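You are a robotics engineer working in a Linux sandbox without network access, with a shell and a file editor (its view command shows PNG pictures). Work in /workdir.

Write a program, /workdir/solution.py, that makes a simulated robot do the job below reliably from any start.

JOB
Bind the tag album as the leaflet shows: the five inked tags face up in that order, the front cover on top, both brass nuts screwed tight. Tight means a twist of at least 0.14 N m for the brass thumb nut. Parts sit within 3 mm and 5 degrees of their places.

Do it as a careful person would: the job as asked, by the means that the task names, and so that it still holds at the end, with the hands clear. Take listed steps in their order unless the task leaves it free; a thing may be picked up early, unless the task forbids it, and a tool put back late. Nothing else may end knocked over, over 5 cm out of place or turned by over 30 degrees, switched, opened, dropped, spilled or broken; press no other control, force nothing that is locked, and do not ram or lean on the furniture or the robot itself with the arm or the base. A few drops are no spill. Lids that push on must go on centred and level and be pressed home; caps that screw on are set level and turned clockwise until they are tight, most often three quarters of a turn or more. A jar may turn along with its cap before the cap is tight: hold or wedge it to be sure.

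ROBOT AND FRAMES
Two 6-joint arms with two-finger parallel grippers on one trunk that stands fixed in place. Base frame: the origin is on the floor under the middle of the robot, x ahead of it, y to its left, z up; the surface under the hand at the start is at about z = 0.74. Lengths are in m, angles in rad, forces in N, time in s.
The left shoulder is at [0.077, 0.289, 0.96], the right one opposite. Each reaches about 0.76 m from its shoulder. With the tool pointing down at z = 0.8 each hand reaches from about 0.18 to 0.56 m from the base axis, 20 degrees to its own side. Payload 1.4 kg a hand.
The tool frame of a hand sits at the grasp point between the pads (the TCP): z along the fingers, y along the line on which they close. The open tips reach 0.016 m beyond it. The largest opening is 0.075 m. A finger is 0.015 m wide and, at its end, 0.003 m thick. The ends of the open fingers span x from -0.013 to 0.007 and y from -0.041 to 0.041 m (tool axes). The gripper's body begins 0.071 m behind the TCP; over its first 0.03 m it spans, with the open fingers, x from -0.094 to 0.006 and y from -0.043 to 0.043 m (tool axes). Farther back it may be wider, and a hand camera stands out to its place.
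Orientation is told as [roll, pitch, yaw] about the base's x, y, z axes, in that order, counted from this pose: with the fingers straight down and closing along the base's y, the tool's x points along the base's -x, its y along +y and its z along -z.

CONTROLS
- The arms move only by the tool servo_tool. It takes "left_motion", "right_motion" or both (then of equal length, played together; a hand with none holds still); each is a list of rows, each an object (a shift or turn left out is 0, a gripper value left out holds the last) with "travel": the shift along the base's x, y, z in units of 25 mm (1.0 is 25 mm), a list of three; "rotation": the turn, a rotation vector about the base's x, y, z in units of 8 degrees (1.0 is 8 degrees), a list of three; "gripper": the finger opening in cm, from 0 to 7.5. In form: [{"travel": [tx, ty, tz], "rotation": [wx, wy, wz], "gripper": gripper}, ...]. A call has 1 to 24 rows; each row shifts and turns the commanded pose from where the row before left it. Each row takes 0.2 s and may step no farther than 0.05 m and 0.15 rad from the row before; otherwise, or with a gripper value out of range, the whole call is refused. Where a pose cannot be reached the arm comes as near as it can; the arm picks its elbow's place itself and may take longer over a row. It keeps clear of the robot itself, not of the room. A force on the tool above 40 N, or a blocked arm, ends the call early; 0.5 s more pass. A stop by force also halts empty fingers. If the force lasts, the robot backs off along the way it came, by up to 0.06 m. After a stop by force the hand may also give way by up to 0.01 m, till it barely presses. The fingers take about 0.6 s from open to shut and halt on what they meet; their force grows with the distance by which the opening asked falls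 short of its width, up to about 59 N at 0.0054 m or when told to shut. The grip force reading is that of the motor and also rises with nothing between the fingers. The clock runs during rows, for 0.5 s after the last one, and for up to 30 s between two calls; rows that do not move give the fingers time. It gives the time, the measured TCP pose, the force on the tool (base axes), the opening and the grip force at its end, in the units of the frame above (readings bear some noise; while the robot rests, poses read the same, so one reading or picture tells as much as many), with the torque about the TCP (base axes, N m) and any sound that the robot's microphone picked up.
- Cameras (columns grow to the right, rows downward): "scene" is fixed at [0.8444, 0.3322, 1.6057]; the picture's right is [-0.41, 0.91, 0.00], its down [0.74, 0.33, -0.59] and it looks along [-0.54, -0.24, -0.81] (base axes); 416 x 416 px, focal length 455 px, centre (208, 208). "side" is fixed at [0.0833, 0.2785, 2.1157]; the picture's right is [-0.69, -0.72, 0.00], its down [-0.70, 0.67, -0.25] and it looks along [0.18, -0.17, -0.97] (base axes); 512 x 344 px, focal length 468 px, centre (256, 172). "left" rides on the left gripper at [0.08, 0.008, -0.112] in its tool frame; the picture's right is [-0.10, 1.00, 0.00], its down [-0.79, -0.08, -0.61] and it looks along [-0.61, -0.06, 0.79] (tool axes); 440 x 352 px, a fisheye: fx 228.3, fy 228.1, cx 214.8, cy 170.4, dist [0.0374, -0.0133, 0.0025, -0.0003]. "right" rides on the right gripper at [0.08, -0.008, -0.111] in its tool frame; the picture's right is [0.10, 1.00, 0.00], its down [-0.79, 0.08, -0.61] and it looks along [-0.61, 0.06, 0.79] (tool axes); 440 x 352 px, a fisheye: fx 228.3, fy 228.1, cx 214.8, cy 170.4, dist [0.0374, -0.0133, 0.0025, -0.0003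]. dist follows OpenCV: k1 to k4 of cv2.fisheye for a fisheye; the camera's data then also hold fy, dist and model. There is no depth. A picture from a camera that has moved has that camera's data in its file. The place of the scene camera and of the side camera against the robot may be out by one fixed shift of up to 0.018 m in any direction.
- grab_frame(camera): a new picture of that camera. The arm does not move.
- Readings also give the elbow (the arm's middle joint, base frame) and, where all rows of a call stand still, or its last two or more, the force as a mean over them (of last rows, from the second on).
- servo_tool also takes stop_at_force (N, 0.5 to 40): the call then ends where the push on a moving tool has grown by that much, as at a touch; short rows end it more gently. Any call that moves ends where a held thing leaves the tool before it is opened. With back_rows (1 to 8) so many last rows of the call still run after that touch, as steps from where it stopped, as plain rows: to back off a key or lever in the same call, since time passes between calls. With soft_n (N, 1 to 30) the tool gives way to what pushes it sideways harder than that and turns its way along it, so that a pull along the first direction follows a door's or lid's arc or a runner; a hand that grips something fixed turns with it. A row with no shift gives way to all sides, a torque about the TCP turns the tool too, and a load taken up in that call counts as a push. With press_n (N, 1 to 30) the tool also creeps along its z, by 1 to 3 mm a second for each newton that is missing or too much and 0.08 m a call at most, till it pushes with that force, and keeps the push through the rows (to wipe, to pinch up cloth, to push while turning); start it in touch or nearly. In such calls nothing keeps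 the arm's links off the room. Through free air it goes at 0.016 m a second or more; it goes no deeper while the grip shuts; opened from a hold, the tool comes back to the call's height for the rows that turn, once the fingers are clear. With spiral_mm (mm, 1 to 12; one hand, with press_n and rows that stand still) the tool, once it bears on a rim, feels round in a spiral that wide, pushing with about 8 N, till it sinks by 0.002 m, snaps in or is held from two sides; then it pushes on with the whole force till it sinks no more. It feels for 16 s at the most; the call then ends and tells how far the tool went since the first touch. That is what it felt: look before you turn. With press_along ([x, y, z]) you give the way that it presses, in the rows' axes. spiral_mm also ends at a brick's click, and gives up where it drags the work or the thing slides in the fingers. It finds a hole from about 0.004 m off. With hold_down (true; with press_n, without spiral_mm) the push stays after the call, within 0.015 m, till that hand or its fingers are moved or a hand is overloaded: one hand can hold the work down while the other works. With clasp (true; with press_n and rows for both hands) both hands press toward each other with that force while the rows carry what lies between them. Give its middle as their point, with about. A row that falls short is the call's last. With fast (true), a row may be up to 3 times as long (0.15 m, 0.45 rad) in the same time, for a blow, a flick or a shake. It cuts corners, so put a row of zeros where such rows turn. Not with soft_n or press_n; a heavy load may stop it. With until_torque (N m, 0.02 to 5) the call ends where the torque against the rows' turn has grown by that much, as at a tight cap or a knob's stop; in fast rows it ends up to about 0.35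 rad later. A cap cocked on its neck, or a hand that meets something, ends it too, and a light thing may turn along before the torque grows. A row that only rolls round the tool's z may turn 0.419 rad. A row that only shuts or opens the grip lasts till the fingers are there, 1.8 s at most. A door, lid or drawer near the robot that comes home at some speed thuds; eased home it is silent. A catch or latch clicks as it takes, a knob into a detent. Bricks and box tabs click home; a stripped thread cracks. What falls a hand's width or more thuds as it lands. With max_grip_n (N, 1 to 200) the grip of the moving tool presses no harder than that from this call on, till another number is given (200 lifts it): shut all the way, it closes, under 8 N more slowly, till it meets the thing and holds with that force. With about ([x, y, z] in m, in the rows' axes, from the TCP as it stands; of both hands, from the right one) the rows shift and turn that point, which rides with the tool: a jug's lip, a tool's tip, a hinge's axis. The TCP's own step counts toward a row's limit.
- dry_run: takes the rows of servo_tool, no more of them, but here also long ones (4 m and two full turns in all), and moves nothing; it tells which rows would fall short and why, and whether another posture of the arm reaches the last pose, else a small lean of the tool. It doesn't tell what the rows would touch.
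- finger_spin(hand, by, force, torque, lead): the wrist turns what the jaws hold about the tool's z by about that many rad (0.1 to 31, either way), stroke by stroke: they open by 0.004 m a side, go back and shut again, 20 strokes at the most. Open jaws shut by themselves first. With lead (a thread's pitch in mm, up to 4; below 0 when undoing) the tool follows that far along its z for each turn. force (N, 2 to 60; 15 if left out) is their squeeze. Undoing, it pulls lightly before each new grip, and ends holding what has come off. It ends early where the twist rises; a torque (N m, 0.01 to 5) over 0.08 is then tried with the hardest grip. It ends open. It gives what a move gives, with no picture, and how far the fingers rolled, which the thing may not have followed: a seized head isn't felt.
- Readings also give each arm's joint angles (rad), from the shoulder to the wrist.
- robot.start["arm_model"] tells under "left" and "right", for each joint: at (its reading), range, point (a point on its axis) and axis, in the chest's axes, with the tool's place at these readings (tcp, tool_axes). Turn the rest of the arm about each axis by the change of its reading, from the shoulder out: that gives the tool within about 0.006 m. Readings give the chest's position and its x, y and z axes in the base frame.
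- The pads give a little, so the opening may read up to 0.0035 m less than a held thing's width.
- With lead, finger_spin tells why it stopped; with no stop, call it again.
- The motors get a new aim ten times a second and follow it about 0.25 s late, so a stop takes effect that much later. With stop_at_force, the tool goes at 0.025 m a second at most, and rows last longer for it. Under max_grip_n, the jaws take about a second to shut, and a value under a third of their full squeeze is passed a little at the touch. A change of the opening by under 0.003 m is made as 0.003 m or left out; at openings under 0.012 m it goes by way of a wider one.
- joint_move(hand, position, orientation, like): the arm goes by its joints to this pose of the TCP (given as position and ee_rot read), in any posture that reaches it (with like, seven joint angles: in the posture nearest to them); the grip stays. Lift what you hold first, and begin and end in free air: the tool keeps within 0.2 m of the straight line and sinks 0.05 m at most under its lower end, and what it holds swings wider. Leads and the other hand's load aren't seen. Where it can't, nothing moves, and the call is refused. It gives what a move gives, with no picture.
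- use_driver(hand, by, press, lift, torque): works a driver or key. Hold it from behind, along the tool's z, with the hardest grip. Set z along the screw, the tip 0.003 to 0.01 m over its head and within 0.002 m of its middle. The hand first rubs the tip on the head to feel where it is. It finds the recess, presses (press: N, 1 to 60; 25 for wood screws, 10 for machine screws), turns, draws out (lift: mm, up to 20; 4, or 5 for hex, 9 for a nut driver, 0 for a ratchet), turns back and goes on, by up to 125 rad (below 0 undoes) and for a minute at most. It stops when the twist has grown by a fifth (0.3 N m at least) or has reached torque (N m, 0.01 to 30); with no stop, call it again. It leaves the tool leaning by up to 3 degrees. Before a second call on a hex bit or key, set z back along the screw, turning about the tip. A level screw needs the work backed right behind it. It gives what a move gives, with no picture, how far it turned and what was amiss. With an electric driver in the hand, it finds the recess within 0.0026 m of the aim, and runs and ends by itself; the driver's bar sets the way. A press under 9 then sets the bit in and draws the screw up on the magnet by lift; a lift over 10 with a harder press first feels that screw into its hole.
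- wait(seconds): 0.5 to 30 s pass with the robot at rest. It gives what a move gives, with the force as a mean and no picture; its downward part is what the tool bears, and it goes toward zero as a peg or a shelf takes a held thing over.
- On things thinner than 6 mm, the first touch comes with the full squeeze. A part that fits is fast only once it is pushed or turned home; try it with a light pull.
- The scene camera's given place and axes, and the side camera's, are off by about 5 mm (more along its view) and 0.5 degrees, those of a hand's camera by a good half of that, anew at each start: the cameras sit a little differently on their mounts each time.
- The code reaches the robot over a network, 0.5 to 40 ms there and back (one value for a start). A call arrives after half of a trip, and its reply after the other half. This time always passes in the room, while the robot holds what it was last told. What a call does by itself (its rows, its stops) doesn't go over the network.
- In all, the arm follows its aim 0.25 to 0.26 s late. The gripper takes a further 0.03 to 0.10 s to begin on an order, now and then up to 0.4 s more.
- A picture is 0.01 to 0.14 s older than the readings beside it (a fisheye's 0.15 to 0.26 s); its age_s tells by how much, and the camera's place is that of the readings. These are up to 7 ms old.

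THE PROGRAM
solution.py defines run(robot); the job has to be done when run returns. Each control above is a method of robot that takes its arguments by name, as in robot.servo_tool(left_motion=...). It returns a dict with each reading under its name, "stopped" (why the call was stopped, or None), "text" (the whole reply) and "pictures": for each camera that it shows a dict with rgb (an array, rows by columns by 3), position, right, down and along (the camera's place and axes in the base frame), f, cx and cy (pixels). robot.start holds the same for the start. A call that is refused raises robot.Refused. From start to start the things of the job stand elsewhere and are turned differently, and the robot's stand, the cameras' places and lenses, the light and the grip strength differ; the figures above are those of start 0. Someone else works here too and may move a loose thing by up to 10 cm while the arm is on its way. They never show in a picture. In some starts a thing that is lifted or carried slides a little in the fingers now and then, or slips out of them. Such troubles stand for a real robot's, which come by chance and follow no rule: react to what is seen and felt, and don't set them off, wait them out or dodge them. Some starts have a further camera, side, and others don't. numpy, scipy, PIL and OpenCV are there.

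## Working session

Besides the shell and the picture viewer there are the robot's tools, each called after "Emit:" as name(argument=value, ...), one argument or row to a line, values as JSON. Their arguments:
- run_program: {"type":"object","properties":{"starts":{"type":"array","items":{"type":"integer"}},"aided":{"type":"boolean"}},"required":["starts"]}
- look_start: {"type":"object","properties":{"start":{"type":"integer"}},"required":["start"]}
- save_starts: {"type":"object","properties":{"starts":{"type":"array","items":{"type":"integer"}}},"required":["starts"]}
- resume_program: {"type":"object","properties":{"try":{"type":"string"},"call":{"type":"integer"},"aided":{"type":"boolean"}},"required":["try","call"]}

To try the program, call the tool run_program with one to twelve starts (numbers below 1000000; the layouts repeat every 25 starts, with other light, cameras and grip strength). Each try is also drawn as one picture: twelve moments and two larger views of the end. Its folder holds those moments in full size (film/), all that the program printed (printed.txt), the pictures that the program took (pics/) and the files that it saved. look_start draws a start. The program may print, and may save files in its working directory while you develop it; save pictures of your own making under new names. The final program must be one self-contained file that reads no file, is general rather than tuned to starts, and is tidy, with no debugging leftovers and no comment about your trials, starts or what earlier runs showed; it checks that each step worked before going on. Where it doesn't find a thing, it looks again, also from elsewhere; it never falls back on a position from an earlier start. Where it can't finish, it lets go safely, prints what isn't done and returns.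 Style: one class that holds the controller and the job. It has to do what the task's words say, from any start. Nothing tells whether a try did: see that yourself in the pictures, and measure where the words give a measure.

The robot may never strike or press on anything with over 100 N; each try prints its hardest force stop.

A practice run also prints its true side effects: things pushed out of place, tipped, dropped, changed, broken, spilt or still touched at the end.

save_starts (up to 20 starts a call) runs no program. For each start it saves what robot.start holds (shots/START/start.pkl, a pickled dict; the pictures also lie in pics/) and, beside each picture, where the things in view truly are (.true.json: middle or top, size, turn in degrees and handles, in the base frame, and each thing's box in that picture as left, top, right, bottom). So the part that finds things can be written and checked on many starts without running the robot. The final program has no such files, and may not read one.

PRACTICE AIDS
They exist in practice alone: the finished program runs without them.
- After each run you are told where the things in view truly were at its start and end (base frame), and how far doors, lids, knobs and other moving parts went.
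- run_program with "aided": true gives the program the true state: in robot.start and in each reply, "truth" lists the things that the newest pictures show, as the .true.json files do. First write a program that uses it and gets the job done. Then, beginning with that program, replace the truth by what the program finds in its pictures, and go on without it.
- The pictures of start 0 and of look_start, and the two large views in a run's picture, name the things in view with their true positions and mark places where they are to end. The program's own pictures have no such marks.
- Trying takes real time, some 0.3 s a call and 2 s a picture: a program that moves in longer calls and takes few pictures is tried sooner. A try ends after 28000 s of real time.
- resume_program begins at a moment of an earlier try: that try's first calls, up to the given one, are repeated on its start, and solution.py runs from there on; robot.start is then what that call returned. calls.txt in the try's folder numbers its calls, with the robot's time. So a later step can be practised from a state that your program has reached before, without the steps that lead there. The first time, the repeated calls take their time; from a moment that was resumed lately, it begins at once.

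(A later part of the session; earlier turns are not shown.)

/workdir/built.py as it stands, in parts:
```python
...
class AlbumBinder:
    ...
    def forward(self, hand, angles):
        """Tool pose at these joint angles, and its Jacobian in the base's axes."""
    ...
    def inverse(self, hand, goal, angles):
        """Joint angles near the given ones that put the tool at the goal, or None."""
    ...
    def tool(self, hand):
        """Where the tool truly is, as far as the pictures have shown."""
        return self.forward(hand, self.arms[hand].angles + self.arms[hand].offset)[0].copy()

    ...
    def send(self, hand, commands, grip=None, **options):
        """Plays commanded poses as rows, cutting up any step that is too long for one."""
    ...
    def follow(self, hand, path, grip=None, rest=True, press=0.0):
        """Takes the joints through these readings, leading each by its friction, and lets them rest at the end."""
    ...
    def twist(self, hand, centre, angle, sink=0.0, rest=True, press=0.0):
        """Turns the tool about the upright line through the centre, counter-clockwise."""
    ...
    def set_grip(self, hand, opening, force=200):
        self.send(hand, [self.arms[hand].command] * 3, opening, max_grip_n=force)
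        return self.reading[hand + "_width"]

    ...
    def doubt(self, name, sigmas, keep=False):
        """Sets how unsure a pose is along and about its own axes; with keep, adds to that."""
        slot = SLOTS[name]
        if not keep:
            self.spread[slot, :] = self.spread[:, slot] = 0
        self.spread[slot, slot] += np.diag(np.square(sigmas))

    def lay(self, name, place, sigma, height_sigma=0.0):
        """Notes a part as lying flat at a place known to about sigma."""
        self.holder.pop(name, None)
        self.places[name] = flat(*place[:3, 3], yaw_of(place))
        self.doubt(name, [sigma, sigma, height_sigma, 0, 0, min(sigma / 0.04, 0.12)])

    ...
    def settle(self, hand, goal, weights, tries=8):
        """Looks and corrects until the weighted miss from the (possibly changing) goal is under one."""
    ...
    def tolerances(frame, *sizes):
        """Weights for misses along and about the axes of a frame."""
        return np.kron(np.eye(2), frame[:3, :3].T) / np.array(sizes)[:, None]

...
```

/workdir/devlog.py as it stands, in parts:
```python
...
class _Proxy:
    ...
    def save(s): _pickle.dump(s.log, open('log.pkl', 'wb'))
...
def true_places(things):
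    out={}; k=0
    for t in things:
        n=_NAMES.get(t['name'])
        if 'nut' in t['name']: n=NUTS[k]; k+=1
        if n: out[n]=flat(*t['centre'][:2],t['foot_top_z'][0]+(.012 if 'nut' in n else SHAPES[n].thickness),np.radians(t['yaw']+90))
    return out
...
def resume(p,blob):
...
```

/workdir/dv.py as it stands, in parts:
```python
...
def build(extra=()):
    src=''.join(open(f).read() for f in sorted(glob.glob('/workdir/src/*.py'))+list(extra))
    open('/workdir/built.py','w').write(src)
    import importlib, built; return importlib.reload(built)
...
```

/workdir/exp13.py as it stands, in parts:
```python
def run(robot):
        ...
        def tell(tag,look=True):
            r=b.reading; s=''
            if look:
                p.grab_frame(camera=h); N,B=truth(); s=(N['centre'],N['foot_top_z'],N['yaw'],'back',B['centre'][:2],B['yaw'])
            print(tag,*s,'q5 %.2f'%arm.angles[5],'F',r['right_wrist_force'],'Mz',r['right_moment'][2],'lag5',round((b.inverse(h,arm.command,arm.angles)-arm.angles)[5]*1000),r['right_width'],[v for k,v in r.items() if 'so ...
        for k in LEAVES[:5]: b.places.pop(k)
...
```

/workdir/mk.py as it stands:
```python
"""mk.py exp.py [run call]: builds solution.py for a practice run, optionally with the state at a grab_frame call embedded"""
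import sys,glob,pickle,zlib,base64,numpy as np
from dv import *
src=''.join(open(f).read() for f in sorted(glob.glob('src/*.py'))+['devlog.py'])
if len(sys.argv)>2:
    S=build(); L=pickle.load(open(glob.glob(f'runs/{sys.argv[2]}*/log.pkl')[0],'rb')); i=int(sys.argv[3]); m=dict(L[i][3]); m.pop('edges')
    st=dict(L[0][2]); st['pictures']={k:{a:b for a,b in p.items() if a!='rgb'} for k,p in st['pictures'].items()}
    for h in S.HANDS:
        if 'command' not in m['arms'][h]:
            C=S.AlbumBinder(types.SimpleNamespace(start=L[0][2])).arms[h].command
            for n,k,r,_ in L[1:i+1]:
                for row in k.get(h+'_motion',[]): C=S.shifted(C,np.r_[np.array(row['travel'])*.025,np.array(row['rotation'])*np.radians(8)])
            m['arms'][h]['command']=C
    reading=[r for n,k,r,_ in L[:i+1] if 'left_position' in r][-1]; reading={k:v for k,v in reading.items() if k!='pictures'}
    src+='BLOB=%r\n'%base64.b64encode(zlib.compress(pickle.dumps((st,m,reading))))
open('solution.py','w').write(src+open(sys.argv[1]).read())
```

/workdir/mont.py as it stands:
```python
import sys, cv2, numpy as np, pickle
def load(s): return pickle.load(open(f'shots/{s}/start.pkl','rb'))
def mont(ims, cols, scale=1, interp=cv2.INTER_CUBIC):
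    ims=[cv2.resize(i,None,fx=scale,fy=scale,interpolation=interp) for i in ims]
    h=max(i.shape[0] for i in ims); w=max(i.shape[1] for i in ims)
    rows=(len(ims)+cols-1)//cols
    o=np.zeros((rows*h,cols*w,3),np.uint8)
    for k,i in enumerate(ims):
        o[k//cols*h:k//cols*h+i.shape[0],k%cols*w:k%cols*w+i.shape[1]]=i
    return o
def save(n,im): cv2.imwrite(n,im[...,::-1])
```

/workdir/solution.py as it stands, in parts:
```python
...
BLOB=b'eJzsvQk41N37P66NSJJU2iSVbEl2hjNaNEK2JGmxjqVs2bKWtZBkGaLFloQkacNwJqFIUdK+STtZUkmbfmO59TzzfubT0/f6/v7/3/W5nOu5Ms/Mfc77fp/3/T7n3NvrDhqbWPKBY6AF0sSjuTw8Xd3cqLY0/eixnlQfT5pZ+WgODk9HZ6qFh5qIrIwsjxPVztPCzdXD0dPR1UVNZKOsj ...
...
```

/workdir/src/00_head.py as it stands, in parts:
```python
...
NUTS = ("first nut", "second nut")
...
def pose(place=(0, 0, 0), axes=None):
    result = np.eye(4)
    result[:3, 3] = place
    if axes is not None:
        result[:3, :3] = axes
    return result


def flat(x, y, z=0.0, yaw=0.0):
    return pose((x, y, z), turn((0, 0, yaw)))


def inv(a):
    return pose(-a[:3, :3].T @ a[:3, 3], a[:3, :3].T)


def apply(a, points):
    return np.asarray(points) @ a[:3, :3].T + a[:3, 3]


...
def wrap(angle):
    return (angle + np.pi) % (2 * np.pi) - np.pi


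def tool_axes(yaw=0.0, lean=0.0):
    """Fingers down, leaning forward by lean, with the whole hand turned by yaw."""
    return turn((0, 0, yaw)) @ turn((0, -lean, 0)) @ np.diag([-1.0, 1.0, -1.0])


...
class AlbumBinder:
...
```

```bash
cd /workdir; ls -la --time-style=full-iso runs/016_start5 | head; python - <<'E'
from dv import *
S=build(); L=pickle.load(open('runs/016_start5/log.pkl','rb'))
for i in range(150,172):
    n,k,r,m=L[i]
    print(i,n,len(k.get('right_motion',[])),[x.get('gripper') for x in k.get('right_motion',[])][:1],r.get('right_position'),r.get('right_width'),r.get('right_gripper_force'),r.get('right_wrist_force'),r.get('time_s'))
print(L[168][2]['text'])
E
python vw.py 016 130-170 -s 2.5 -b 120,20,320,170 -c 3
```

```text
total 47860
drwxr-xr-x  4 agent agent     4096 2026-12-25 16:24:27.900243359 +0000 .
drwxr-xr-x 21 agent agent     4096 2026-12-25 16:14:15.368220972 +0000 ..
-rw-r--r--  1 agent agent    11509 1970-01-01 00:00:00.000000000 +0000 calls.txt
drwxr-xr-x  2 agent agent     4096 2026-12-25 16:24:27.880243359 +0000 film
-rw-r--r--  1 agent agent  1102119 1970-01-01 00:00:00.000000000 +0000 film.png
-rw-r--r--  1 agent agent 47790160 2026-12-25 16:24:10.884242737 +0000 log.pkl
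drwxr-xr-x  2 agent agent    12288 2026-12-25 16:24:10.842375710 +0000 pics
-rw-r--r--  1 agent agent     7291 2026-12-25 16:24:10.844242736 +0000 printed.txt
-rw-r--r--  1 agent agent    63238 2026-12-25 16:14:15.375518142 +0000 solution.py
150 grab_frame 0 [] None None None None None
151 servo_tool 9 [None] [0.3481, -0.0291, 0.7811] 0.0454 0.1 [0.4, -0.6, -0.2] 564.4
152 grab_frame 0 [] None None None None None
153 servo_tool 6 [None] [0.3484, -0.0299, 0.7824] 0.0454 0.1 [-0.1, -0.7, -0.9] 566.2
154 grab_frame 0 [] None None None None None
155 servo_tool 3 [0] [0.3486, -0.0294, 0.7825] 0.0185 58.2 [-0.4, 0.3, 0.1] 567.5
156 servo_tool 15 [None] [0.3524, -0.0297, 0.7804] 0.0185 58.4 [-1.1, -1.1, 13.6] 571.1
157 servo_tool 14 [None] [0.3566, -0.0321, 0.7812] 0.0185 57.6 [-2.0, -0.8, 15.2] 574.4
158 servo_tool 14 [None] [0.3583, -0.0369, 0.7825] 0.0184 58.0 [2.9, 1.4, 11.6] 577.7
159 servo_tool 14 [None] [0.3551, -0.041, 0.7823] 0.0184 57.3 [2.0, 0.8, 12.0] 581.1
160 grab_frame 0 [] None None None None None
161 servo_tool 4 [None] [0.354, -0.0398, 0.7835] 0.0184 58.2 [-2.6, -2.1, 0.7] 582.4
162 servo_tool 3 [4.5] [0.3543, -0.0396, 0.7835] 0.0454 0.0 [-0.8, -0.6, -0.1] 583.7
163 grab_frame 0 [] None None None None None
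164 servo_tool 24 [None] [0.3494, -0.0247, 0.7818] 0.0454 0.0 [4.2, 2.7, -1.3] 589.2
165 servo_tool 21 [None] [0.3464, -0.0269, 0.7818] 0.0454 0.1 [1.2, -0.2, -0.4] 593.9
166 grab_frame 0 [] None None None None None
167 servo_tool 3 [0] [0.3467, -0.0274, 0.7818] 0.0175 58.5 [-0.2, 0.1, -0.5] 595.3
168 servo_tool 15 [None] [0.3411, -0.0345, 0.7556] 0.0 40.0 [0.1, -0.4, 1.0] 598.0
169 servo_tool 14 [None] [0.3379, -0.0328, 0.7553] 0.0 40.5 [-3.4, -2.8, 10.3] 601.3
170 servo_tool 14 [None] [0.3366, -0.0303, 0.7567] 0.0 41.2 [1.3, 1.8, 6.0] 604.6
171 servo_tool 13 [None] [0.3351, -0.0261, 0.7567] 0.0 40.4 [2.5, 3.9, 5.5] 607.8
time_s: 598.0
left_position: [0.2566, 0.3974, 0.8991]
left_ee_rot: [-0.005, -0.335, -0.011]
left_wrist_force: [0.3, -0.3, 0.7]
left_moment: [0.01, 0.0, 0.02]
left_width: 0.0697
left_gripper_force: 0.2
left_joint angles: [-0.492, -0.29, 0.0, 2.389, 0.749, 1.407, -0.48]
left_elbow: [0.011, 0.2741, 1.213]
right_position: [0.3411, -0.0345, 0.7556]
right_ee_rot: [0.042, 0.026, 1.698]
right_wrist_force: [0.1, -0.4, 1.0]
right_moment: [0.09, -0.01, -0.05]
right_width: 0.0
right_gripper_force: 40.0
right_joint angles: [0.84, 0.841, 0.0, 1.564, 0.785, 1.564, -0.857]
right_elbow: [0.205, -0.1378, 1.1362]
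right joints allow a turn about the tool's z of: [2.967, -1.047]
chest position: [0.0001, -0.0001, 0.96]
chest axes: [[1.0, 0.0, 0.0], [0.0, 1.0, 0.0], [0.0, 0.0, 1.0]]
stopped in row 9 (right hand): the held thing left the tool; the commanded pose is now the measured one
```

View /workdir/v/a.png

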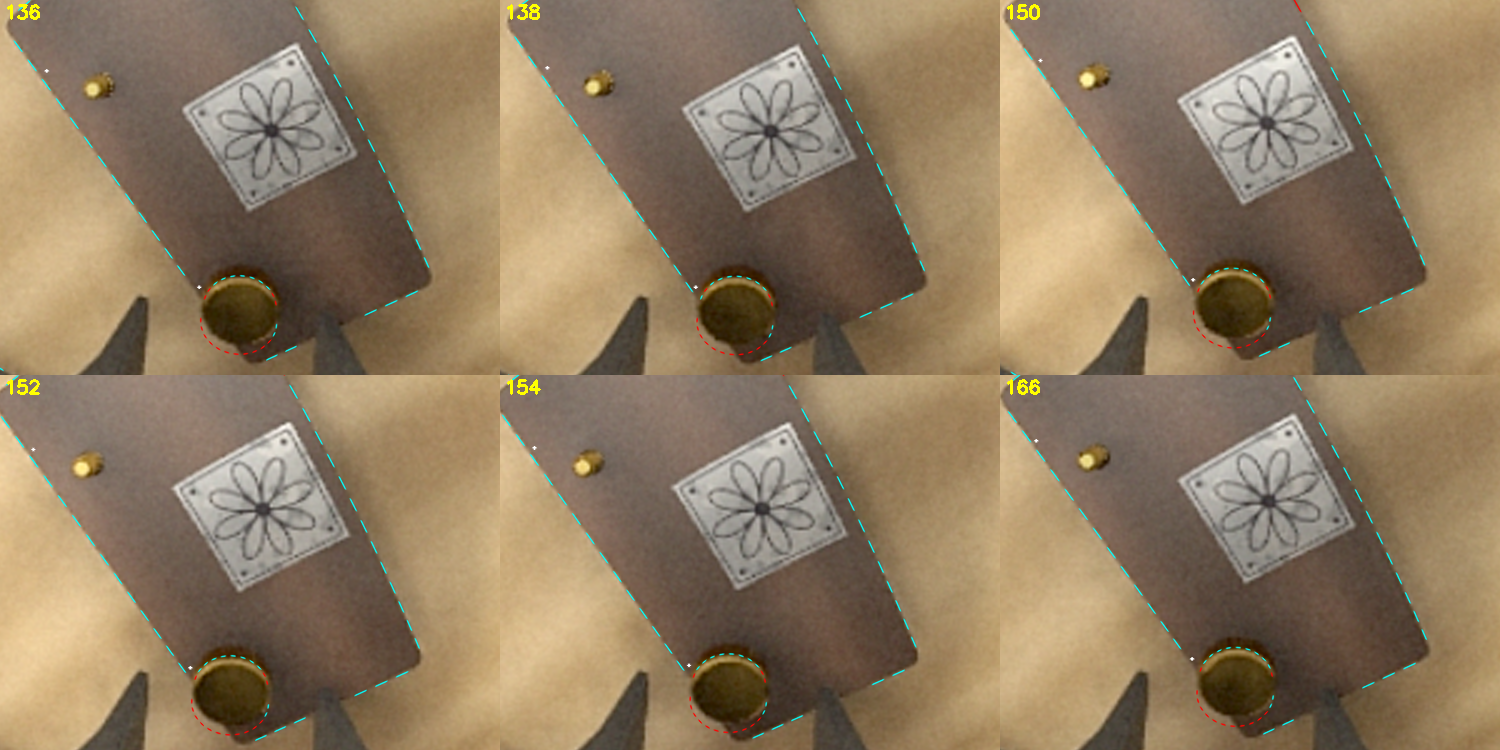

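```bash
cd /workdir; for d in runs/*; do echo $d $(stat -c '%y' $d/solution.py | cut -c12-19) $(stat -c '%y' $d/printed.txt | cut -c12-19) $(wc -l < $d/calls.txt) $(ls $d/pics 2>/dev/null| grep -c png) "$(tail -1 $d/calls.txt | cut -c1-60)"; done; sed -n '385,396p' runs/016_start5/calls.txt; nproc; du -sh runs; df -h . | tail -1
```

```text
runs/003_start0 15:07:09 15:07:27 48 13 48 37.8 s servo_tool
runs/004_start0 15:11:21 15:11:21 243 44 243 153.7 s servo_tool
runs/004_start2 15:11:21 15:11:21 243 44 243 154.7 s servo_tool
runs/005_start0 15:14:08 15:14:09 31 19 31 30.3 s grab_frame
runs/006_start0 15:20:24 15:20:25 22 14 22 19.0 s grab_frame
runs/006_start10 15:20:12 15:20:12 22 14 22 18.4 s grab_frame
runs/006_start12 15:20:14 15:20:14 22 14 22 19.0 s grab_frame
runs/006_start2 15:20:14 15:20:14 22 14 22 19.0 s grab_frame
runs/006_start6 15:20:14 15:20:14 22 14 22 19.0 s grab_frame
runs/007_start0 15:27:27 15:28:06 185 4 185 266.0 s servo_tool
runs/007_start2 15:27:26 15:28:06 185 4 185 265.0 s servo_tool
runs/008_start0 15:30:22 15:30:22 489 4 489 357.0 s servo_tool
runs/009_start5 15:37:59 15:39:39 152 81 152 165.3 s grab_frame
runs/010_start5 15:41:26 15:44:02 197 104 197 234.5 s grab_frame
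runs/011_start5 15:45:13 15:49:19 235 25 235 345.7 s grab_frame
runs/012_start5 15:50:58 15:53:36 306 34 306 386.5 s grab_frame
runs/013_start5 15:56:28 15:58:00 297 36 297 307.8 s grab_frame
runs/014_start5 15:59:01 16:05:44 505 90 505 683.1 s servo_tool
runs/016_start5 16:14:15 16:24:10 509 96 509 793.5 s grab_frame
385 581.1 s servo_tool
386 581.1 s grab_frame
387 582.4 s servo_tool
388 583.7 s servo_tool
389 583.8 s grab_frame
390 589.2 s servo_tool
391 593.9 s servo_tool
392 594.0 s grab_frame
393 595.3 s servo_tool
394 598.0 s servo_tool
395 601.3 s servo_tool
396 604.6 s servo_tool
2
543M	runs
/dev/vda        252G  2.1G   80G   3% /
```

```bash
cd /workdir; cat > exp14.py <<'E'

def run(robot):
    p=_Proxy(robot); b=resume(p,BLOB)
    try:
        n=NUTS[0]; h='right'; arm=b.arms[h]
        def truth():
            T=[r for _,_,r,_ in p.log if 'truth' in r][-1]['truth']
            return min([t for t in T if 'nut' in t['name']],key=lambda t:-t['centre'][1]),[t for t in T if 'back' in t['name']][0]
        def tell(tag,look=True):
            r=b.reading; s=''
            if look:
                p.grab_frame(camera=h); N,B=truth(); s=(N['centre'],N['yaw'],'back',B['yaw'],'rel',N['yaw']-B['yaw'])
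            print(tag,*s,'q5 %.3f'%arm.angles[5],'F',r['right_wrist_force'],'M',r['right_moment'],'lag',np.round((b.inverse(h,arm.command,arm.angles)-arm.angles)*1000),r['right_width'],[v for k,v in r.items() if 'sound' in k],flush=True)
        x,y=b.tool(h)[:2,3]-arm.points[0,:2]; head=np.arctan2(y,x); b.say=lambda *a:None
        done=False
        for stroke in range(3):
            p.grab_frame(camera=h); N,B=truth(); T=true_places(p.log[-1][2]['truth'])
            b.holder.pop(n,None); b.places.pop(n,None); b.places.pop('album back',None)
            A=np.array([*N['centre'][:2],N['foot_top_z'][0]+.012])
            if stroke: b.twist(h,A,wrap(head+1.6-np.arctan2(-b.tool(h)[0,1],b.tool(h)[1,1])-3)+3)
            b.lay('front cover',T['front cover'],.0005); b.doubt(h,[.01]*6,keep=True)
            axes=tool_axes(head+1.6,0); goal=lambda: pose(A+[0,0,-.0075]-axes@[.002,0,.015],axes)
            k=len(p.log); ok=b.settle(h,goal,b.tolerances(flat(0,0,0,head+1.6),.0015,.002,.0015,.035,.035,.1),4); print('   settle',ok,len(p.log)-k)
            b.set_grip(h,0,200); tell('grip'); high=0
            b.follow(h,np.array([arm.angles]*3),press=27); tell('pressed',False)
            for part in range(30):
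                yaw=np.arctan2(-b.tool(h)[0,1],b.tool(h)[1,1])
                if yaw<head-1.4: break
                if not high:
                    b.twist(h,apply(b.tool(h),[0.002,0,0]),-.25,sink=.0,rest=False,press=27)
                    high=b.reading['right_moment'][2]>.15
                    tell(f'{stroke}.{part}',high)
                else:
                    c=apply(b.tool(h),[.002,0,0]); b.send(h,[pose(c)@flat(0,0,0,-.01)@inv(pose(c))@arm.command]*3); high+=1
                    tell(f'{stroke}.{part} more')
                    if high>14: done=True; break
            b.follow(h,np.array([arm.angles])); tell('relaxed'); b.set_grip(h,.045); tell('open')
            if done: break
    finally: p.save()
E
python mk.py exp14.py 016 166
```

```text
(no output)
```

Emit:
resume_program(
  try="016_start5",
  call=392,
  aided=true,
)

```text
start 5: the program ran to its end; ended at 624 s after 43 calls; force stops 0; side effects: album front is still touched; picture: runs/017_start5/film.png
truly, at the start (base frame, m): album back middle [0.394, -0.055, 0.755], turned -101.0 degrees; blue album tag middle [0.348, 0.189, 0.757], turned -79.0 degrees; green album tag middle [0.483, 0.217, 0.757], turned -79.0 degrees; yellow album tag middle [0.365, 0.105, 0.757], turned -79.0 degrees; orange album tag middle [0.331, 0.274, 0.757], turned -79.0 degrees; pink album tag middle [0.37, -0.242, 0.757], turned -97.0 degrees; album front cover middle [0.36, -0.327, 0.758], turned -97.0 degrees; brass thumb nut middle [0.481, -0.261, 0.754], turned 83.0 degrees; brass thumb nut middle [0.483, -0.315, 0.754], turned 160.0 degrees; album tag board middle [0.408, 0.202, 0.748], turned -79.0 degrees; album cover board middle [0.422, -0.335, 0.748], turned -97.0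 degrees; album leaflet middle [0.696, -0.079, 0.873], turned -85.0 degrees
truly, at the end (base frame, m): album back middle [0.381, -0.059, 0.755], turned -100.0 degrees; blue album tag middle [0.381, -0.059, 0.747], turned -100.0 degrees; green album tag middle [0.381, -0.059, 0.749], turned -100.0 degrees; yellow album tag middle [0.381, -0.059, 0.752], turned -100.0 degrees; orange album tag middle [0.381, -0.059, 0.754], turned -100.0 degrees; pink album tag middle [0.381, -0.059, 0.757], turned -100.0 degrees; album front cover middle [0.381, -0.059, 0.76], turned -100.0 degrees; brass thumb nut middle [0.351, -0.035, 0.769], turned -24.0 degrees; brass thumb nut middle [0.483, -0.315, 0.754], turned 160.0 degrees; album tag board middle [0.408, 0.202, 0.748], turned -79.0 degrees; album cover board middle [0.422, -0.335, 0.748], turned -97.0 degrees; album leaflet middle [0.696, -0.079, 0.873], turned -85.0 degrees
-0.38, 0.19] lag [ -13.  146.   61. -105. -106.   21.] 0.0182 []
0.4 more [0.351, -0.035, 0.769] -18.0 back -100.0 rel 82.0 q5 -0.829 F [-3.0, -2.3, 29.5] M [0.18, -0.44, 0.19] lag [ -13.  142.   67. -110. -108.   19.] 0.0182 []
0.5 more [0.351, -0.035, 0.769] -18.0 back -100.0 rel 82.0 q5 -0.824 F [-2.4, -0.3, 28.9] M [0.12, -0.35, 0.2] lag [ -12.  145.   66. -110. -109.   23.] 0.0182 []
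0.6 more [0.351, -0.035, 0.769] -19.0 back -100.0 rel 81.0 q5 -0.819 F [-3.1, -0.3, 29.1] M [0.03, -0.41, 0.22] lag [ -12.  145.   65. -109. -110.   28.] 0.0182 []
0.7 more [0.351, -0.035, 0.769] -19.0 back -100.0 rel 81.0 q5 -0.810 F [-1.6, 0.5, 29.4] M [-0.15, -0.16, 0.23] lag [ -13.  145.   62. -110. -112.   28.] 0.0182 []
0.8 more [0.351, -0.035, 0.769] -20.0 back -100.0 rel 80.0 q5 -0.799 F [-1.6, -1.2, 29.1] M [-0.15, -0.15, 0.22] lag [ -13.  144.   66. -111. -111.   26.] 0.0182 []
0.9 more [0.351, -0.035, 0.769] -20.0 back -100.0 rel 80.0 q5 -0.789 F [-1.3, -0.4, 28.7] M [-0.1, -0.13, 0.21] lag [ -13.  144.   65. -111. -112.   26.] 0.0182 []
0.10 more [0.351, -0.035, 0.769] -20.0 back -100.0 rel 80.0 q5 -0.785 F [-2.0, -1.6, 29.3] M [-0.11, -0.12, 0.27] lag [ -12.  145.   66. -112. -113.   31.] 0.0182 []
0.11 more [0.351, -0.035, 0.769] -21.0 back -100.0 rel 79.0 q5 -0.775 F [-1.7, 0.5, 29.1] M [-0.11, -0.12, 0.22] lag [ -12.  145.   65. -113. -115.   31.] 0.0182 []
0.12 more [0.351, -0.035, 0.769] -22.0 back -100.0 rel 78.0 q5 -0.764 F [-1.4, -1.2, 28.9] M [-0.11, -0.11, 0.22] lag [ -13.  144.   65. -114. -116.   29.] 0.0182 []
0.13 more [0.351, -0.035, 0.769] -22.0 back -100.0 rel 78.0 q5 -0.757 F [-0.7, -0.7, 28.5] M [-0.23, -0.06, 0.26] lag [ -12.  148.   63. -115. -117.   31.] 0.0182 []
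0.14 more [0.351, -0.035, 0.769] -23.0 back -100.0 rel 77.0 q5 -0.749 F [-0.8, 1.2, 29.2] M [-0.23, -0.05, 0.25] lag [ -10.  148.   61. -114. -119.   33.] 0.0182 []
0.15 more [0.351, -0.035, 0.769] -23.0 back -100.0 rel 77.0 q5 -0.740 F [-0.2, 0.9, 29.9] M [-0.22, -0.05, 0.22] lag [ -11.  148.   62. -115. -120.   33.] 0.0182 []
0.16 more [0.351, -0.035, 0.769] -24.0 back -100.0 rel 76.0 q5 -0.730 F [-0.5, 0.6, 28.7] M [-0.22, -0.07, 0.2] lag [ -11.  147.   62. -116. -119.   32.] 0.0182 []
relaxed [0.351, -0.035, 0.769] -24.0 back -100.0 rel 76.0 q5 -0.731 F [0.7, 0.6, 3.0] M [0.03, -0.2, -0.02] lag [-2. 12.  4. -8. -8. -0.] 0.0182 []
open [0.351, -0.035, 0.769] -24.0 back -100.0 rel 76.0 q5 -0.731 F [2.1, 0.5, 1.8] M [-0.05, 0.04, -0.05] lag [-2. 14.  4. -8. -8. -0.] 0.0452 []
```

```bash
cd /workdir; d=$(ls -d runs/* | tail -1); echo $d; cut -c1-190 $d/printed.txt
```

```text
runs/017_start5
   settle True 3
grip [0.351, -0.035, 0.769] 14.0 back -100.0 rel 114.0 q5 -1.522 F [-0.5, 0.2, 0.5] M [-0.02, 0.01, 0.02] lag [ 0. -2.  0. -7. -2. -2.] 0.0187 []
pressed q5 -1.524 F [-0.1, 0.7, 23.5] M [-0.12, -0.1, -0.02] lag [  -1.  118.   60.   -9. -105.    1.] 0.0187 []
0.0 q5 -1.293 F [-1.8, -0.1, 26.5] M [-0.2, -0.09, 0.09] lag [ -11.  136.   62.  -28. -128.   23.] 0.0183 []
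0.1 q5 -1.068 F [-0.9, -1.8, 28.3] M [0.04, -0.1, 0.13] lag [ -12.  142.   63.  -72. -118.   22.] 0.0183 []
0.2 [0.351, -0.035, 0.769] -17.0 back -100.0 rel 83.0 q5 -0.850 F [-0.6, -0.7, 29.2] M [0.16, -0.16, 0.22] lag [ -14.  148.   59. -103. -106.   21.] 0.0182 []
0.3 more [0.351, -0.035, 0.769] -17.0 back -100.0 rel 83.0 q5 -0.841 F [-3.3, -2.0, 29.0] M [0.22, -0.38, 0.19] lag [ -13.  146.   61. -105. -106.   21.] 0.0182 []
0.4 more [0.351, -0.035, 0.769] -18.0 back -100.0 rel 82.0 q5 -0.829 F [-3.0, -2.3, 29.5] M [0.18, -0.44, 0.19] lag [ -13.  142.   67. -110. -108.   19.] 0.0182 []
0.5 more [0.351, -0.035, 0.769] -18.0 back -100.0 rel 82.0 q5 -0.824 F [-2.4, -0.3, 28.9] M [0.12, -0.35, 0.2] lag [ -12.  145.   66. -110. -109.   23.] 0.0182 []
0.6 more [0.351, -0.035, 0.769] -19.0 back -100.0 rel 81.0 q5 -0.819 F [-3.1, -0.3, 29.1] M [0.03, -0.41, 0.22] lag [ -12.  145.   65. -109. -110.   28.] 0.0182 []
0.7 more [0.351, -0.035, 0.769] -19.0 back -100.0 rel 81.0 q5 -0.810 F [-1.6, 0.5, 29.4] M [-0.15, -0.16, 0.23] lag [ -13.  145.   62. -110. -112.   28.] 0.0182 []
0.8 more [0.351, -0.035, 0.769] -20.0 back -100.0 rel 80.0 q5 -0.799 F [-1.6, -1.2, 29.1] M [-0.15, -0.15, 0.22] lag [ -13.  144.   66. -111. -111.   26.] 0.0182 []
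0.9 more [0.351, -0.035, 0.769] -20.0 back -100.0 rel 80.0 q5 -0.789 F [-1.3, -0.4, 28.7] M [-0.1, -0.13, 0.21] lag [ -13.  144.   65. -111. -112.   26.] 0.0182 []
0.10 more [0.351, -0.035, 0.769] -20.0 back -100.0 rel 80.0 q5 -0.785 F [-2.0, -1.6, 29.3] M [-0.11, -0.12, 0.27] lag [ -12.  145.   66. -112. -113.   31.] 0.0182 []
0.11 more [0.351, -0.035, 0.769] -21.0 back -100.0 rel 79.0 q5 -0.775 F [-1.7, 0.5, 29.1] M [-0.11, -0.12, 0.22] lag [ -12.  145.   65. -113. -115.   31.] 0.0182 []
0.12 more [0.351, -0.035, 0.769] -22.0 back -100.0 rel 78.0 q5 -0.764 F [-1.4, -1.2, 28.9] M [-0.11, -0.11, 0.22] lag [ -13.  144.   65. -114. -116.   29.] 0.0182 []
0.13 more [0.351, -0.035, 0.769] -22.0 back -100.0 rel 78.0 q5 -0.757 F [-0.7, -0.7, 28.5] M [-0.23, -0.06, 0.26] lag [ -12.  148.   63. -115. -117.   31.] 0.0182 []
0.14 more [0.351, -0.035, 0.769] -23.0 back -100.0 rel 77.0 q5 -0.749 F [-0.8, 1.2, 29.2] M [-0.23, -0.05, 0.25] lag [ -10.  148.   61. -114. -119.   33.] 0.0182 []
0.15 more [0.351, -0.035, 0.769] -23.0 back -100.0 rel 77.0 q5 -0.740 F [-0.2, 0.9, 29.9] M [-0.22, -0.05, 0.22] lag [ -11.  148.   62. -115. -120.   33.] 0.0182 []
0.16 more [0.351, -0.035, 0.769] -24.0 back -100.0 rel 76.0 q5 -0.730 F [-0.5, 0.6, 28.7] M [-0.22, -0.07, 0.2] lag [ -11.  147.   62. -116. -119.   32.] 0.0182 []
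relaxed [0.351, -0.035, 0.769] -24.0 back -100.0 rel 76.0 q5 -0.731 F [0.7, 0.6, 3.0] M [0.03, -0.2, -0.02] lag [-2. 12.  4. -8. -8. -0.] 0.0182 []
open [0.351, -0.035, 0.769] -24.0 back -100.0 rel 76.0 q5 -0.731 F [2.1, 0.5, 1.8] M [-0.05, 0.04, -0.05] lag [-2. 14.  4. -8. -8. -0.] 0.0452 []
```

```bash
cd /workdir; python - <<'E'
s=open('exp14.py').read()
s=s.replace("for stroke in range(3):","for stroke in range(4):").replace("b.follow(h,np.array([arm.angles]*3),press=27); tell('pressed',False)","b.follow(h,np.array([arm.angles]*3),press=20); tell('pressed',False)")
s=s.replace("-.25,sink=.0,rest=False,press=27)","-.4 if stroke==0 else -.15,sink=.0,rest=False,press=20)").replace("high=b.reading['right_moment'][2]>.15","high=(b.inverse(h,arm.command,arm.angles)-arm.angles)[5]>.042")
s=s.replace("flat(0,0,0,-.01)","flat(0,0,0,-.02)").replace("if high>14","if high>24").replace("tell(f'{stroke}.{part}',high)","tell(f'{stroke}.{part}',high or stroke>0)")
s=s.replace("'M',r['right_moment']","'Mz',r['right_moment'][2]").replace("N['centre'],N['yaw'],'back'","N['centre'][:2],'back'")
open('exp14.py','w').write(s)
E
python mk.py exp14.py 016 166
```

```text
(no output)
```

Emit:
resume_program(
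  try="016_start5",
  call=392,
  aided=true,
)

```text
start 5: the program crashed; ended at 724 s after 131 calls; force stops 0; side effects: none; picture: runs/018_start5/film.png
truly, at the start (base frame, m): album back middle [0.394, -0.055, 0.755], turned -101.0 degrees; blue album tag middle [0.348, 0.189, 0.757], turned -79.0 degrees; green album tag middle [0.483, 0.217, 0.757], turned -79.0 degrees; yellow album tag middle [0.365, 0.105, 0.757], turned -79.0 degrees; orange album tag middle [0.331, 0.274, 0.757], turned -79.0 degrees; pink album tag middle [0.37, -0.242, 0.757], turned -97.0 degrees; album front cover middle [0.36, -0.327, 0.758], turned -97.0 degrees; brass thumb nut middle [0.481, -0.261, 0.754], turned 83.0 degrees; brass thumb nut middle [0.483, -0.315, 0.754], turned 160.0 degrees; album tag board middle [0.408, 0.202, 0.748], turned -79.0 degrees; album cover board middle [0.422, -0.335, 0.748], turned -97.0 degrees; album leaflet middle [0.696, -0.079, 0.873], turned -85.0 degrees
truly, at the end (base frame, m): album back middle [0.371, -0.072, 0.755], turned -109.0 degrees; blue album tag middle [0.37, -0.072, 0.747], turned -109.0 degrees; green album tag middle [0.37, -0.072, 0.749], turned -109.0 degrees; yellow album tag middle [0.37, -0.072, 0.752], turned -109.0 degrees; orange album tag middle [0.37, -0.072, 0.754], turned -109.0 degrees; pink album tag middle [0.37, -0.072, 0.757], turned -109.0 degrees; album front cover middle [0.37, -0.072, 0.76], turned -109.0 degrees; brass thumb nut middle [0.344, -0.044, 0.769], turned 7.0 degrees; brass thumb nut middle [0.483, -0.315, 0.754], turned 160.0 degrees; album tag board middle [0.408, 0.202, 0.748], turned -79.0 degrees; album leaflet middle [0.696, -0.079, 0.873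], turned -85.0 degrees; album cover board middle [0.422, -0.335, 0.748], turned -97.0 degrees
 -21.  118.   39. -126.  -69.   38.] 0.0185 []
2.9 [0.35, -0.039] back -109.0 rel 118.0 q5 -0.428 F [-2.3, -0.8, 20.6] Mz 0.43 lag [ -21.  114.   43. -139.  -63.   39.] 0.0186 []
2.10 [0.35, -0.04] back -109.0 rel 116.0 q5 -0.314 F [-2.2, 0.4, 22.1] Mz 0.26 lag [ -17.  114.   43. -140.  -55.   21.] 0.0179 []
   ! 110 servo_tool stopped in row 4 (right hand): the held thing left the tool; the commanded pose is now the measured one []
2.11 [0.344, -0.044] back -109.0 rel 116.0 q5 -0.199 F [-0.4, -0.1, 2.2] Mz 0.04 lag [ -8.  79.  43. -80. -41.  21.] 0.0 []
2.12 [0.344, -0.044] back -109.0 rel 116.0 q5 -0.094 F [0.2, 1.4, 2.0] Mz 0.02 lag [ -20.   57.   65. -160.  -36.   34.] 0.0 []
2.13 [0.344, -0.044] back -109.0 rel 116.0 q5 0.012 F [-0.8, 0.7, 2.7] Mz 0.03 lag [ -21.   62.   62. -159.  -25.   34.] 0.0 []
2.14 [0.344, -0.044] back -109.0 rel 116.0 q5 0.122 F [-3.0, -2.6, 2.6] Mz 0.02 lag [ -23.   59.   66. -160.  -22.   31.] 0.0 []
2.15 [0.344, -0.044] back -109.0 rel 116.0 q5 0.230 F [-3.4, -2.7, 1.8] Mz 0.05 lag [ -23.   57.   79. -141.  -29.   35.] 0.0 []
2.16 [0.344, -0.044] back -109.0 rel 116.0 q5 0.351 F [-4.1, -2.2, 0.3] Mz 0.08 lag [ -22.   59.   88. -138.  -38.   27.] 0.0 []
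2.17 [0.344, -0.044] back -109.0 rel 116.0 q5 0.471 F [-4.9, -3.0, 1.0] Mz -0.01 lag [ -24.   56.  108. -126.  -33.   33.] 0.0 []
2.18 [0.344, -0.044] back -109.0 rel 116.0 q5 0.597 F [-4.8, -3.3, 0.6] Mz 0.02 lag [ -22.   41.  133. -146.  -36.   31.] 0.0 []
2.19 [0.344, -0.044] back -109.0 rel 116.0 q5 0.726 F [-3.5, -2.0, -0.8] Mz 0.03 lag [ -25.   -5.  162. -166.  -35.   31.] 0.0 []
2.20 [0.344, -0.044] back -109.0 rel 116.0 q5 0.859 F [-5.0, -4.2, 1.6] Mz 0.0 lag [ -21.   -4.  207. -195.  -34.   30.] 0.0 []
2.21 [0.344, -0.044] back -109.0 rel 116.0 q5 0.991 F [-5.7, -3.1, 1.5] Mz 0.05 lag [ -21.  -80.  353. -297.  -26.   34.] 0.0 []
Traceback (most recent call last):
  File "solution.py", line 627, in run
    b.twist(h,apply(b.tool(h),[0.002,0,0]),-.4 if stroke==0 else -.15,sink=.0,rest=False,press=20)
    ~~~~~~~^^^^^^^^^^^^^^^^^^^^^^^^^^^^^^^^^^^^^^^^^^^^^^^^^^^^^^^^^^^^^^^^^^^^^^^^^^^^^^^^^^^^^^^
  File "solution.py", line 265, in twist
    raise RuntimeError(f"a turn is out of the {hand} arm's reach")
RuntimeError: a turn is out of the right arm's reach
```

```bash
cd /workdir; d=$(ls -d runs/* | tail -1); echo $d; cut -c1-190 $d/printed.txt | head -50
```

```text
runs/018_start5
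   settle True 3
grip [0.351, -0.035] back -100.0 rel 114.0 q5 -1.524 F [0.3, -0.4, -1.0] Mz 0.01 lag [ 0. -2.  0. -7. -2.  1.] 0.0187 []
pressed q5 -1.524 F [0.7, 0.5, 17.3] Mz 0.0 lag [ -1.  88.  49.  -7. -78.  -1.] 0.0187 []
0.0 q5 -1.141 F [-1.7, 0.3, 21.0] Mz 0.04 lag [-12. 114.  48. -39. -55.  17.] 0.0187 []
0.1 q5 -0.777 F [-0.9, -0.9, 21.1] Mz 0.05 lag [-10. 115.  44. -68. -80.  20.] 0.0187 []
0.2 q5 -0.417 F [-1.0, 0.3, 21.4] Mz 0.08 lag [-11. 116.  44. -92. -53.  12.] 0.0187 []
0.3 q5 -0.061 F [2.4, 2.2, 16.0] Mz 0.08 lag [  -8.   66.   55. -118.  -21.   10.] 0.0187 []
0.4 q5 0.288 F [1.4, 2.5, 15.9] Mz 0.03 lag [ -10.   61.   57. -113.   11.   19.] 0.0187 []
0.5 q5 0.653 F [2.7, 2.1, 18.1] Mz 0.04 lag [-11.  68.  49. -86.  37.   9.] 0.0187 []
0.6 q5 1.025 F [1.8, 2.4, 17.2] Mz 0.04 lag [-12.  63.  58. -62. 101.  13.] 0.0186 []
0.7 q5 1.410 F [0.6, 1.6, 17.7] Mz 0.07 lag [-12.  61.  61. -32. 110.  16.] 0.0186 []
relaxed [0.351, -0.035] back -101.0 rel -64.0 q5 1.414 F [-1.3, -0.6, 0.3] Mz -0.02 lag [-1.  3.  0. -5.  6. -5.] 0.0186 []
open [0.351, -0.035] back -101.0 rel -64.0 q5 1.414 F [0.4, 0.1, -0.5] Mz -0.03 lag [-1.  3.  0. -4.  6. -5.] 0.0446 []
   settle True 3
grip [0.351, -0.035] back -101.0 rel -64.0 q5 -1.504 F [0.3, 0.4, 0.2] Mz -0.01 lag [ 3. -2.  1. -5. -0.  0.] 0.0187 []
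pressed q5 -1.504 F [-0.2, 1.9, 17.2] Mz 0.0 lag [ -1.  87.  51. -17. -79.  -2.] 0.0187 []
1.0 [0.351, -0.035] back -101.0 rel -72.0 q5 -1.354 F [-1.8, -0.3, 20.9] Mz 0.05 lag [ -10.  115.   45.  -28. -106.    8.] 0.0186 []
1.1 [0.351, -0.035] back -101.0 rel 280.0 q5 -1.208 F [-2.0, 0.5, 21.6] Mz 0.08 lag [ -13.  113.   48.  -48. -104.    8.] 0.0186 []
1.2 [0.351, -0.035] back -101.0 rel 272.0 q5 -1.063 F [-2.5, -1.1, 22.6] Mz 0.06 lag [ -14.  117.   42.  -58. -102.    5.] 0.0186 []
1.3 [0.351, -0.035] back -101.0 rel 265.0 q5 -0.925 F [-1.0, -2.0, 21.5] Mz 0.1 lag [-13. 112.  47. -80. -94.  10.] 0.0186 []
1.4 [0.351, -0.035] back -101.0 rel 258.0 q5 -0.791 F [-1.8, -0.1, 22.0] Mz 0.03 lag [-14. 114.  45. -95. -87.  10.] 0.0185 []
1.5 [0.351, -0.035] back -101.0 rel 251.0 q5 -0.656 F [-3.3, -1.5, 22.2] Mz 0.05 lag [ -13.  116.   42. -102.  -80.    7.] 0.0184 []
1.6 [0.351, -0.035] back -101.0 rel 243.0 q5 -0.522 F [-2.7, -0.1, 22.4] Mz 0.08 lag [ -14.  116.   40. -112.  -68.    7.] 0.0183 []
1.7 [0.351, -0.035] back -101.0 rel 235.0 q5 -0.393 F [-2.3, -0.7, 21.3] Mz 0.1 lag [ -15.  112.   49. -129.  -60.   11.] 0.0183 []
1.8 [0.351, -0.035] back -101.0 rel 227.0 q5 -0.265 F [-2.6, -2.7, 22.0] Mz 0.11 lag [ -13.  117.   39. -130.  -45.   11.] 0.0183 []
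1.9 [0.351, -0.035] back -101.0 rel 220.0 q5 -0.143 F [-4.0, -2.5, 22.1] Mz 0.11 lag [ -13.  115.   39. -171.  -31.   17.] 0.0183 []
1.10 [0.351, -0.035] back -101.0 rel 212.0 q5 -0.021 F [2.9, 2.9, 17.9] Mz 0.12 lag [ -13.   60.   63. -168.  -17.   17.] 0.0183 []
1.11 [0.351, -0.035] back -101.0 rel 204.0 q5 0.098 F [2.6, 2.4, 16.9] Mz 0.14 lag [ -14.   61.   58. -158.   -5.   20.] 0.0183 []
1.12 [0.351, -0.035] back -101.0 rel 197.0 q5 0.211 F [0.2, 0.6, 16.9] Mz 0.21 lag [ -13.   64.   53. -152.    6.   28.] 0.0183 []
1.13 [0.351, -0.035] back -101.0 rel 190.0 q5 0.325 F [1.7, 3.1, 17.8] Mz 0.18 lag [ -14.   63.   54. -142.   18.   28.] 0.0183 []
1.14 [0.351, -0.035] back -101.0 rel 183.0 q5 0.440 F [3.2, 2.5, 17.3] Mz 0.27 lag [ -14.   61.   58. -138.   32.   28.] 0.0183 []
1.15 [0.351, -0.035] back -101.0 rel 178.0 q5 0.555 F [-0.9, 0.2, 15.6] Mz 0.18 lag [ -14.   67.   46. -115.   41.   30.] 0.0183 []
1.16 [0.351, -0.035] back -101.0 rel 171.0 q5 0.672 F [1.3, 1.8, 17.3] Mz 0.17 lag [ -14.   65.   52. -107.   50.   30.] 0.0183 []
1.17 [0.351, -0.035] back -101.0 rel 165.0 q5 0.787 F [0.3, 0.9, 17.0] Mz 0.18 lag [-14.  63.  55. -92.  57.  34.] 0.0183 []
1.18 [0.351, -0.035] back -101.0 rel 157.0 q5 0.916 F [1.1, 1.9, 16.3] Mz 0.14 lag [-12.  67.  50. -73.  66.  22.] 0.0184 []
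1.19 [0.352, -0.035] back -101.0 rel 150.0 q5 1.035 F [1.2, 1.2, 17.4] Mz 0.24 lag [-13.  61.  60. -62.  73.  34.] 0.0184 []
1.20 [0.352, -0.037] back -104.0 rel 147.0 q5 1.161 F [1.3, 1.1, 17.3] Mz 0.22 lag [-14.  63.  58. -47. 107.  29.] 0.0184 []
1.21 [0.352, -0.039] back -109.0 rel 144.0 q5 1.288 F [1.7, 1.7, 16.6] Mz 0.28 lag [-13.  64.  60. -36. 111.  31.] 0.0185 []
relaxed [0.352, -0.039] back -109.0 rel 144.0 q5 1.288 F [-1.7, -0.6, 0.4] Mz 0.02 lag [-1.  1.  3. -7.  8. -1.] 0.0184 []
open [0.349, -0.042] back -108.0 rel 144.0 q5 1.288 F [-0.7, 1.6, 0.5] Mz 0.0 lag [-1.  3.  3. -5. 10. -1.] 0.0454 []
   settle True 5
grip [0.349, -0.042] back -108.0 rel 144.0 q5 -1.532 F [-0.8, -0.5, 0.1] Mz -0.04 lag [-1. -1.  5. -6.  1.  3.] 0.0186 []
pressed q5 -1.532 F [-0.9, -1.0, 17.8] Mz 0.08 lag [ -1.  87.  52. -17. -78.  -2.] 0.0186 []
2.0 [0.349, -0.042] back -108.0 rel 143.0 q5 -1.414 F [-1.6, -0.9, 21.4] Mz 0.28 lag [ -12.  111.   45.  -29. -105.   39.] 0.0188 []
2.1 [0.349, -0.042] back -108.0 rel 143.0 q5 -1.279 F [-2.6, -1.6, 21.4] Mz 0.11 lag [ -12.  111.   45.  -41. -105.   17.] 0.0187 []
2.2 [0.349, -0.042] back -108.0 rel 143.0 q5 -1.152 F [-1.8, -0.2, 21.2] Mz 0.2 lag [ -15.  113.   41.  -56. -102.   22.] 0.0185 []
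2.3 [0.349, -0.041] back -108.0 rel 142.0 q5 -1.040 F [-2.4, -0.1, 22.6] Mz 0.29 lag [-16. 115.  47. -77. -97.  34.] 0.0183 []
2.4 [0.35, -0.041] back -109.0 rel 140.0 q5 -0.935 F [-1.3, 0.2, 22.4] Mz 0.28 lag [-17. 114.  44. -91. -93.  38.] 0.0183 []
2.5 [0.35, -0.04] back -109.0 rel 134.0 q5 -0.827 F [-1.8, -1.2, 21.7] Mz 0.36 lag [ -19.  113.   45. -104.  -90.   33.] 0.0184 []
2.6 [0.35, -0.04] back -109.0 rel 130.0 q5 -0.723 F [-2.1, -0.3, 22.1] Mz 0.36 lag [ -19.  110.   48. -117.  -82.   35.] 0.0185 []
```

```bash
cd /workdir; cut -c1-190 runs/018_start5/printed.txt | sed -n 51,55p; python - <<'E'
from dv import *
import vw
S=build(); L=pickle.load(open('runs/018_start5/log.pkl','rb'))
b=S.AlbumBinder(types.SimpleNamespace(start=L[0][2]))
ims=[]
for i,(n,k,r,m) in enumerate(L[:112]):
    if n=='servo_tool' and i>20:
        q=np.array(r['right_joint angles'])[S.JOINTS]; T=b.forward('right',q)[0]
        print(i,np.round(S.apply(T,[.002,0,.015])*1000,1),r['right_width'],r['right_gripper_force'],r['right_moment'],np.round(T[:3,2],3)) if i%2==0 or i>74 else None
    if n=='grab_frame' and i in(25,45,65,69,85,88,90,92,94,98,102,106,24,44,64,68,86,87,89,91,93,97,101,105,107,108,109):
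        im=r['pictures']['right']['rgb'][70:170,165:265]; im=cv2.resize((255*(im/255.)**.6).astype(np.uint8),None,fx=3,fy=3,interpolation=cv2.INTER_CUBIC); cv2.putText(im,str(i),(4,18),0,.6,(255,255,0),2); ims.append(im)
save('v/a.png',mont(ims,5))
E
```

```text
2.7 [0.35, -0.04] back -109.0 rel 126.0 q5 -0.623 F [-1.8, -1.2, 22.6] Mz 0.38 lag [ -18.  118.   39. -120.  -76.   37.] 0.0185 []
2.8 [0.35, -0.039] back -109.0 rel 121.0 q5 -0.525 F [-2.9, -0.8, 20.9] Mz 0.42 lag [ -21.  118.   39. -126.  -69.   38.] 0.0185 []
2.9 [0.35, -0.039] back -109.0 rel 118.0 q5 -0.428 F [-2.3, -0.8, 20.6] Mz 0.43 lag [ -21.  114.   43. -139.  -63.   39.] 0.0186 []
2.10 [0.35, -0.04] back -109.0 rel 116.0 q5 -0.314 F [-2.2, 0.4, 22.1] Mz 0.26 lag [ -17.  114.   43. -140.  -55.   21.] 0.0179 []
   ! 110 servo_tool stopped in row 4 (right hand): the held thing left the tool; the commanded pose is now the measured one []
22 [349.3 -29.4 765.4] 0.0446 0.1 [-0.04, 0.0, 0.0] [-0.03  0.   -1.  ]
24 [352.1 -33.7 766.2] 0.0446 0.0 [-0.02, 0.03, -0.04] [-0.02 -0.01 -1.  ]
26 [351.9 -33.9 766.3] 0.0187 57.7 [-0.01, -0.01, -0.01] [-0.02 -0.01 -1.  ]
28 [350.7 -33.4 764.2] 0.0187 58.1 [-0.07, -0.09, 0.0] [-0.03 -0.01 -1.  ]
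75 [352.6 -40.1 765.7] 0.0454 0.0 [-0.03, 0.03, 0.0] [-0.01  0.05 -1.  ]
78 [343.1 -41.  764.6] 0.0454 0.0 [0.01, 0.06, -0.05] [-0.05 -0.02 -1.  ]
79 [344.6 -42.6 764.1] 0.0454 0.0 [0.01, -0.04, 0.05] [-0.03 -0.03 -1.  ]
81 [349.5 -39.  766.9] 0.0454 0.1 [0.0, 0.0, 0.0] [-0.02 -0.01 -1.  ]
83 [349.2 -39.9 766.4] 0.0454 0.0 [0.03, -0.06, -0.01] [-0.02 -0.01 -1.  ]
85 [348.9 -40.3 766.4] 0.0186 57.6 [0.02, -0.05, -0.04] [-0.03 -0.01 -1.  ]
87 [347.8 -39.5 765. ] 0.0186 57.8 [0.03, 0.01, 0.08] [-0.03 -0.01 -1.  ]
88 [347.6 -40.2 763. ] 0.0188 57.9 [-0.06, -0.15, 0.28] [-0.04 -0.02 -1.  ]
90 [348.2 -40.3 761.3] 0.0187 58.5 [0.04, -0.25, 0.11] [-0.05 -0.02 -1.  ]
92 [348.1 -40.2 760. ] 0.0185 57.3 [0.04, -0.26, 0.2] [-0.06 -0.03 -1.  ]
94 [349.2 -39.  760.8] 0.0183 57.9 [0.03, -0.2, 0.29] [-0.06 -0.04 -1.  ]
96 [349.3 -39.  760.9] 0.0183 57.8 [0.03, -0.14, 0.28] [-0.07 -0.04 -1.  ]
98 [349.5 -38.7 761. ] 0.0184 57.4 [0.11, -0.14, 0.36] [-0.08 -0.05 -1.  ]
100 [349.6 -38.1 760.6] 0.0185 58.5 [0.01, -0.21, 0.36] [-0.09 -0.06 -0.99]
102 [350.7 -38.  761. ] 0.0185 58.0 [0.0, -0.21, 0.38] [-0.09 -0.07 -0.99]
104 [351.4 -36.9 761.5] 0.0185 58.0 [-0.03, -0.29, 0.42] [-0.1  -0.07 -0.99]
106 [351.6 -36.8 761.7] 0.0186 58.1 [-0.08, -0.27, 0.43] [-0.1  -0.07 -0.99]
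108 [352.9 -36.4 761.5] 0.0179 57.4 [-0.14, -0.37, 0.26] [-0.11 -0.08 -0.99]
110 [362.4 -32.4 742.8] 0.0 43.3 [0.04, -0.09, 0.04] [-0.09 -0.05 -0.99]
```

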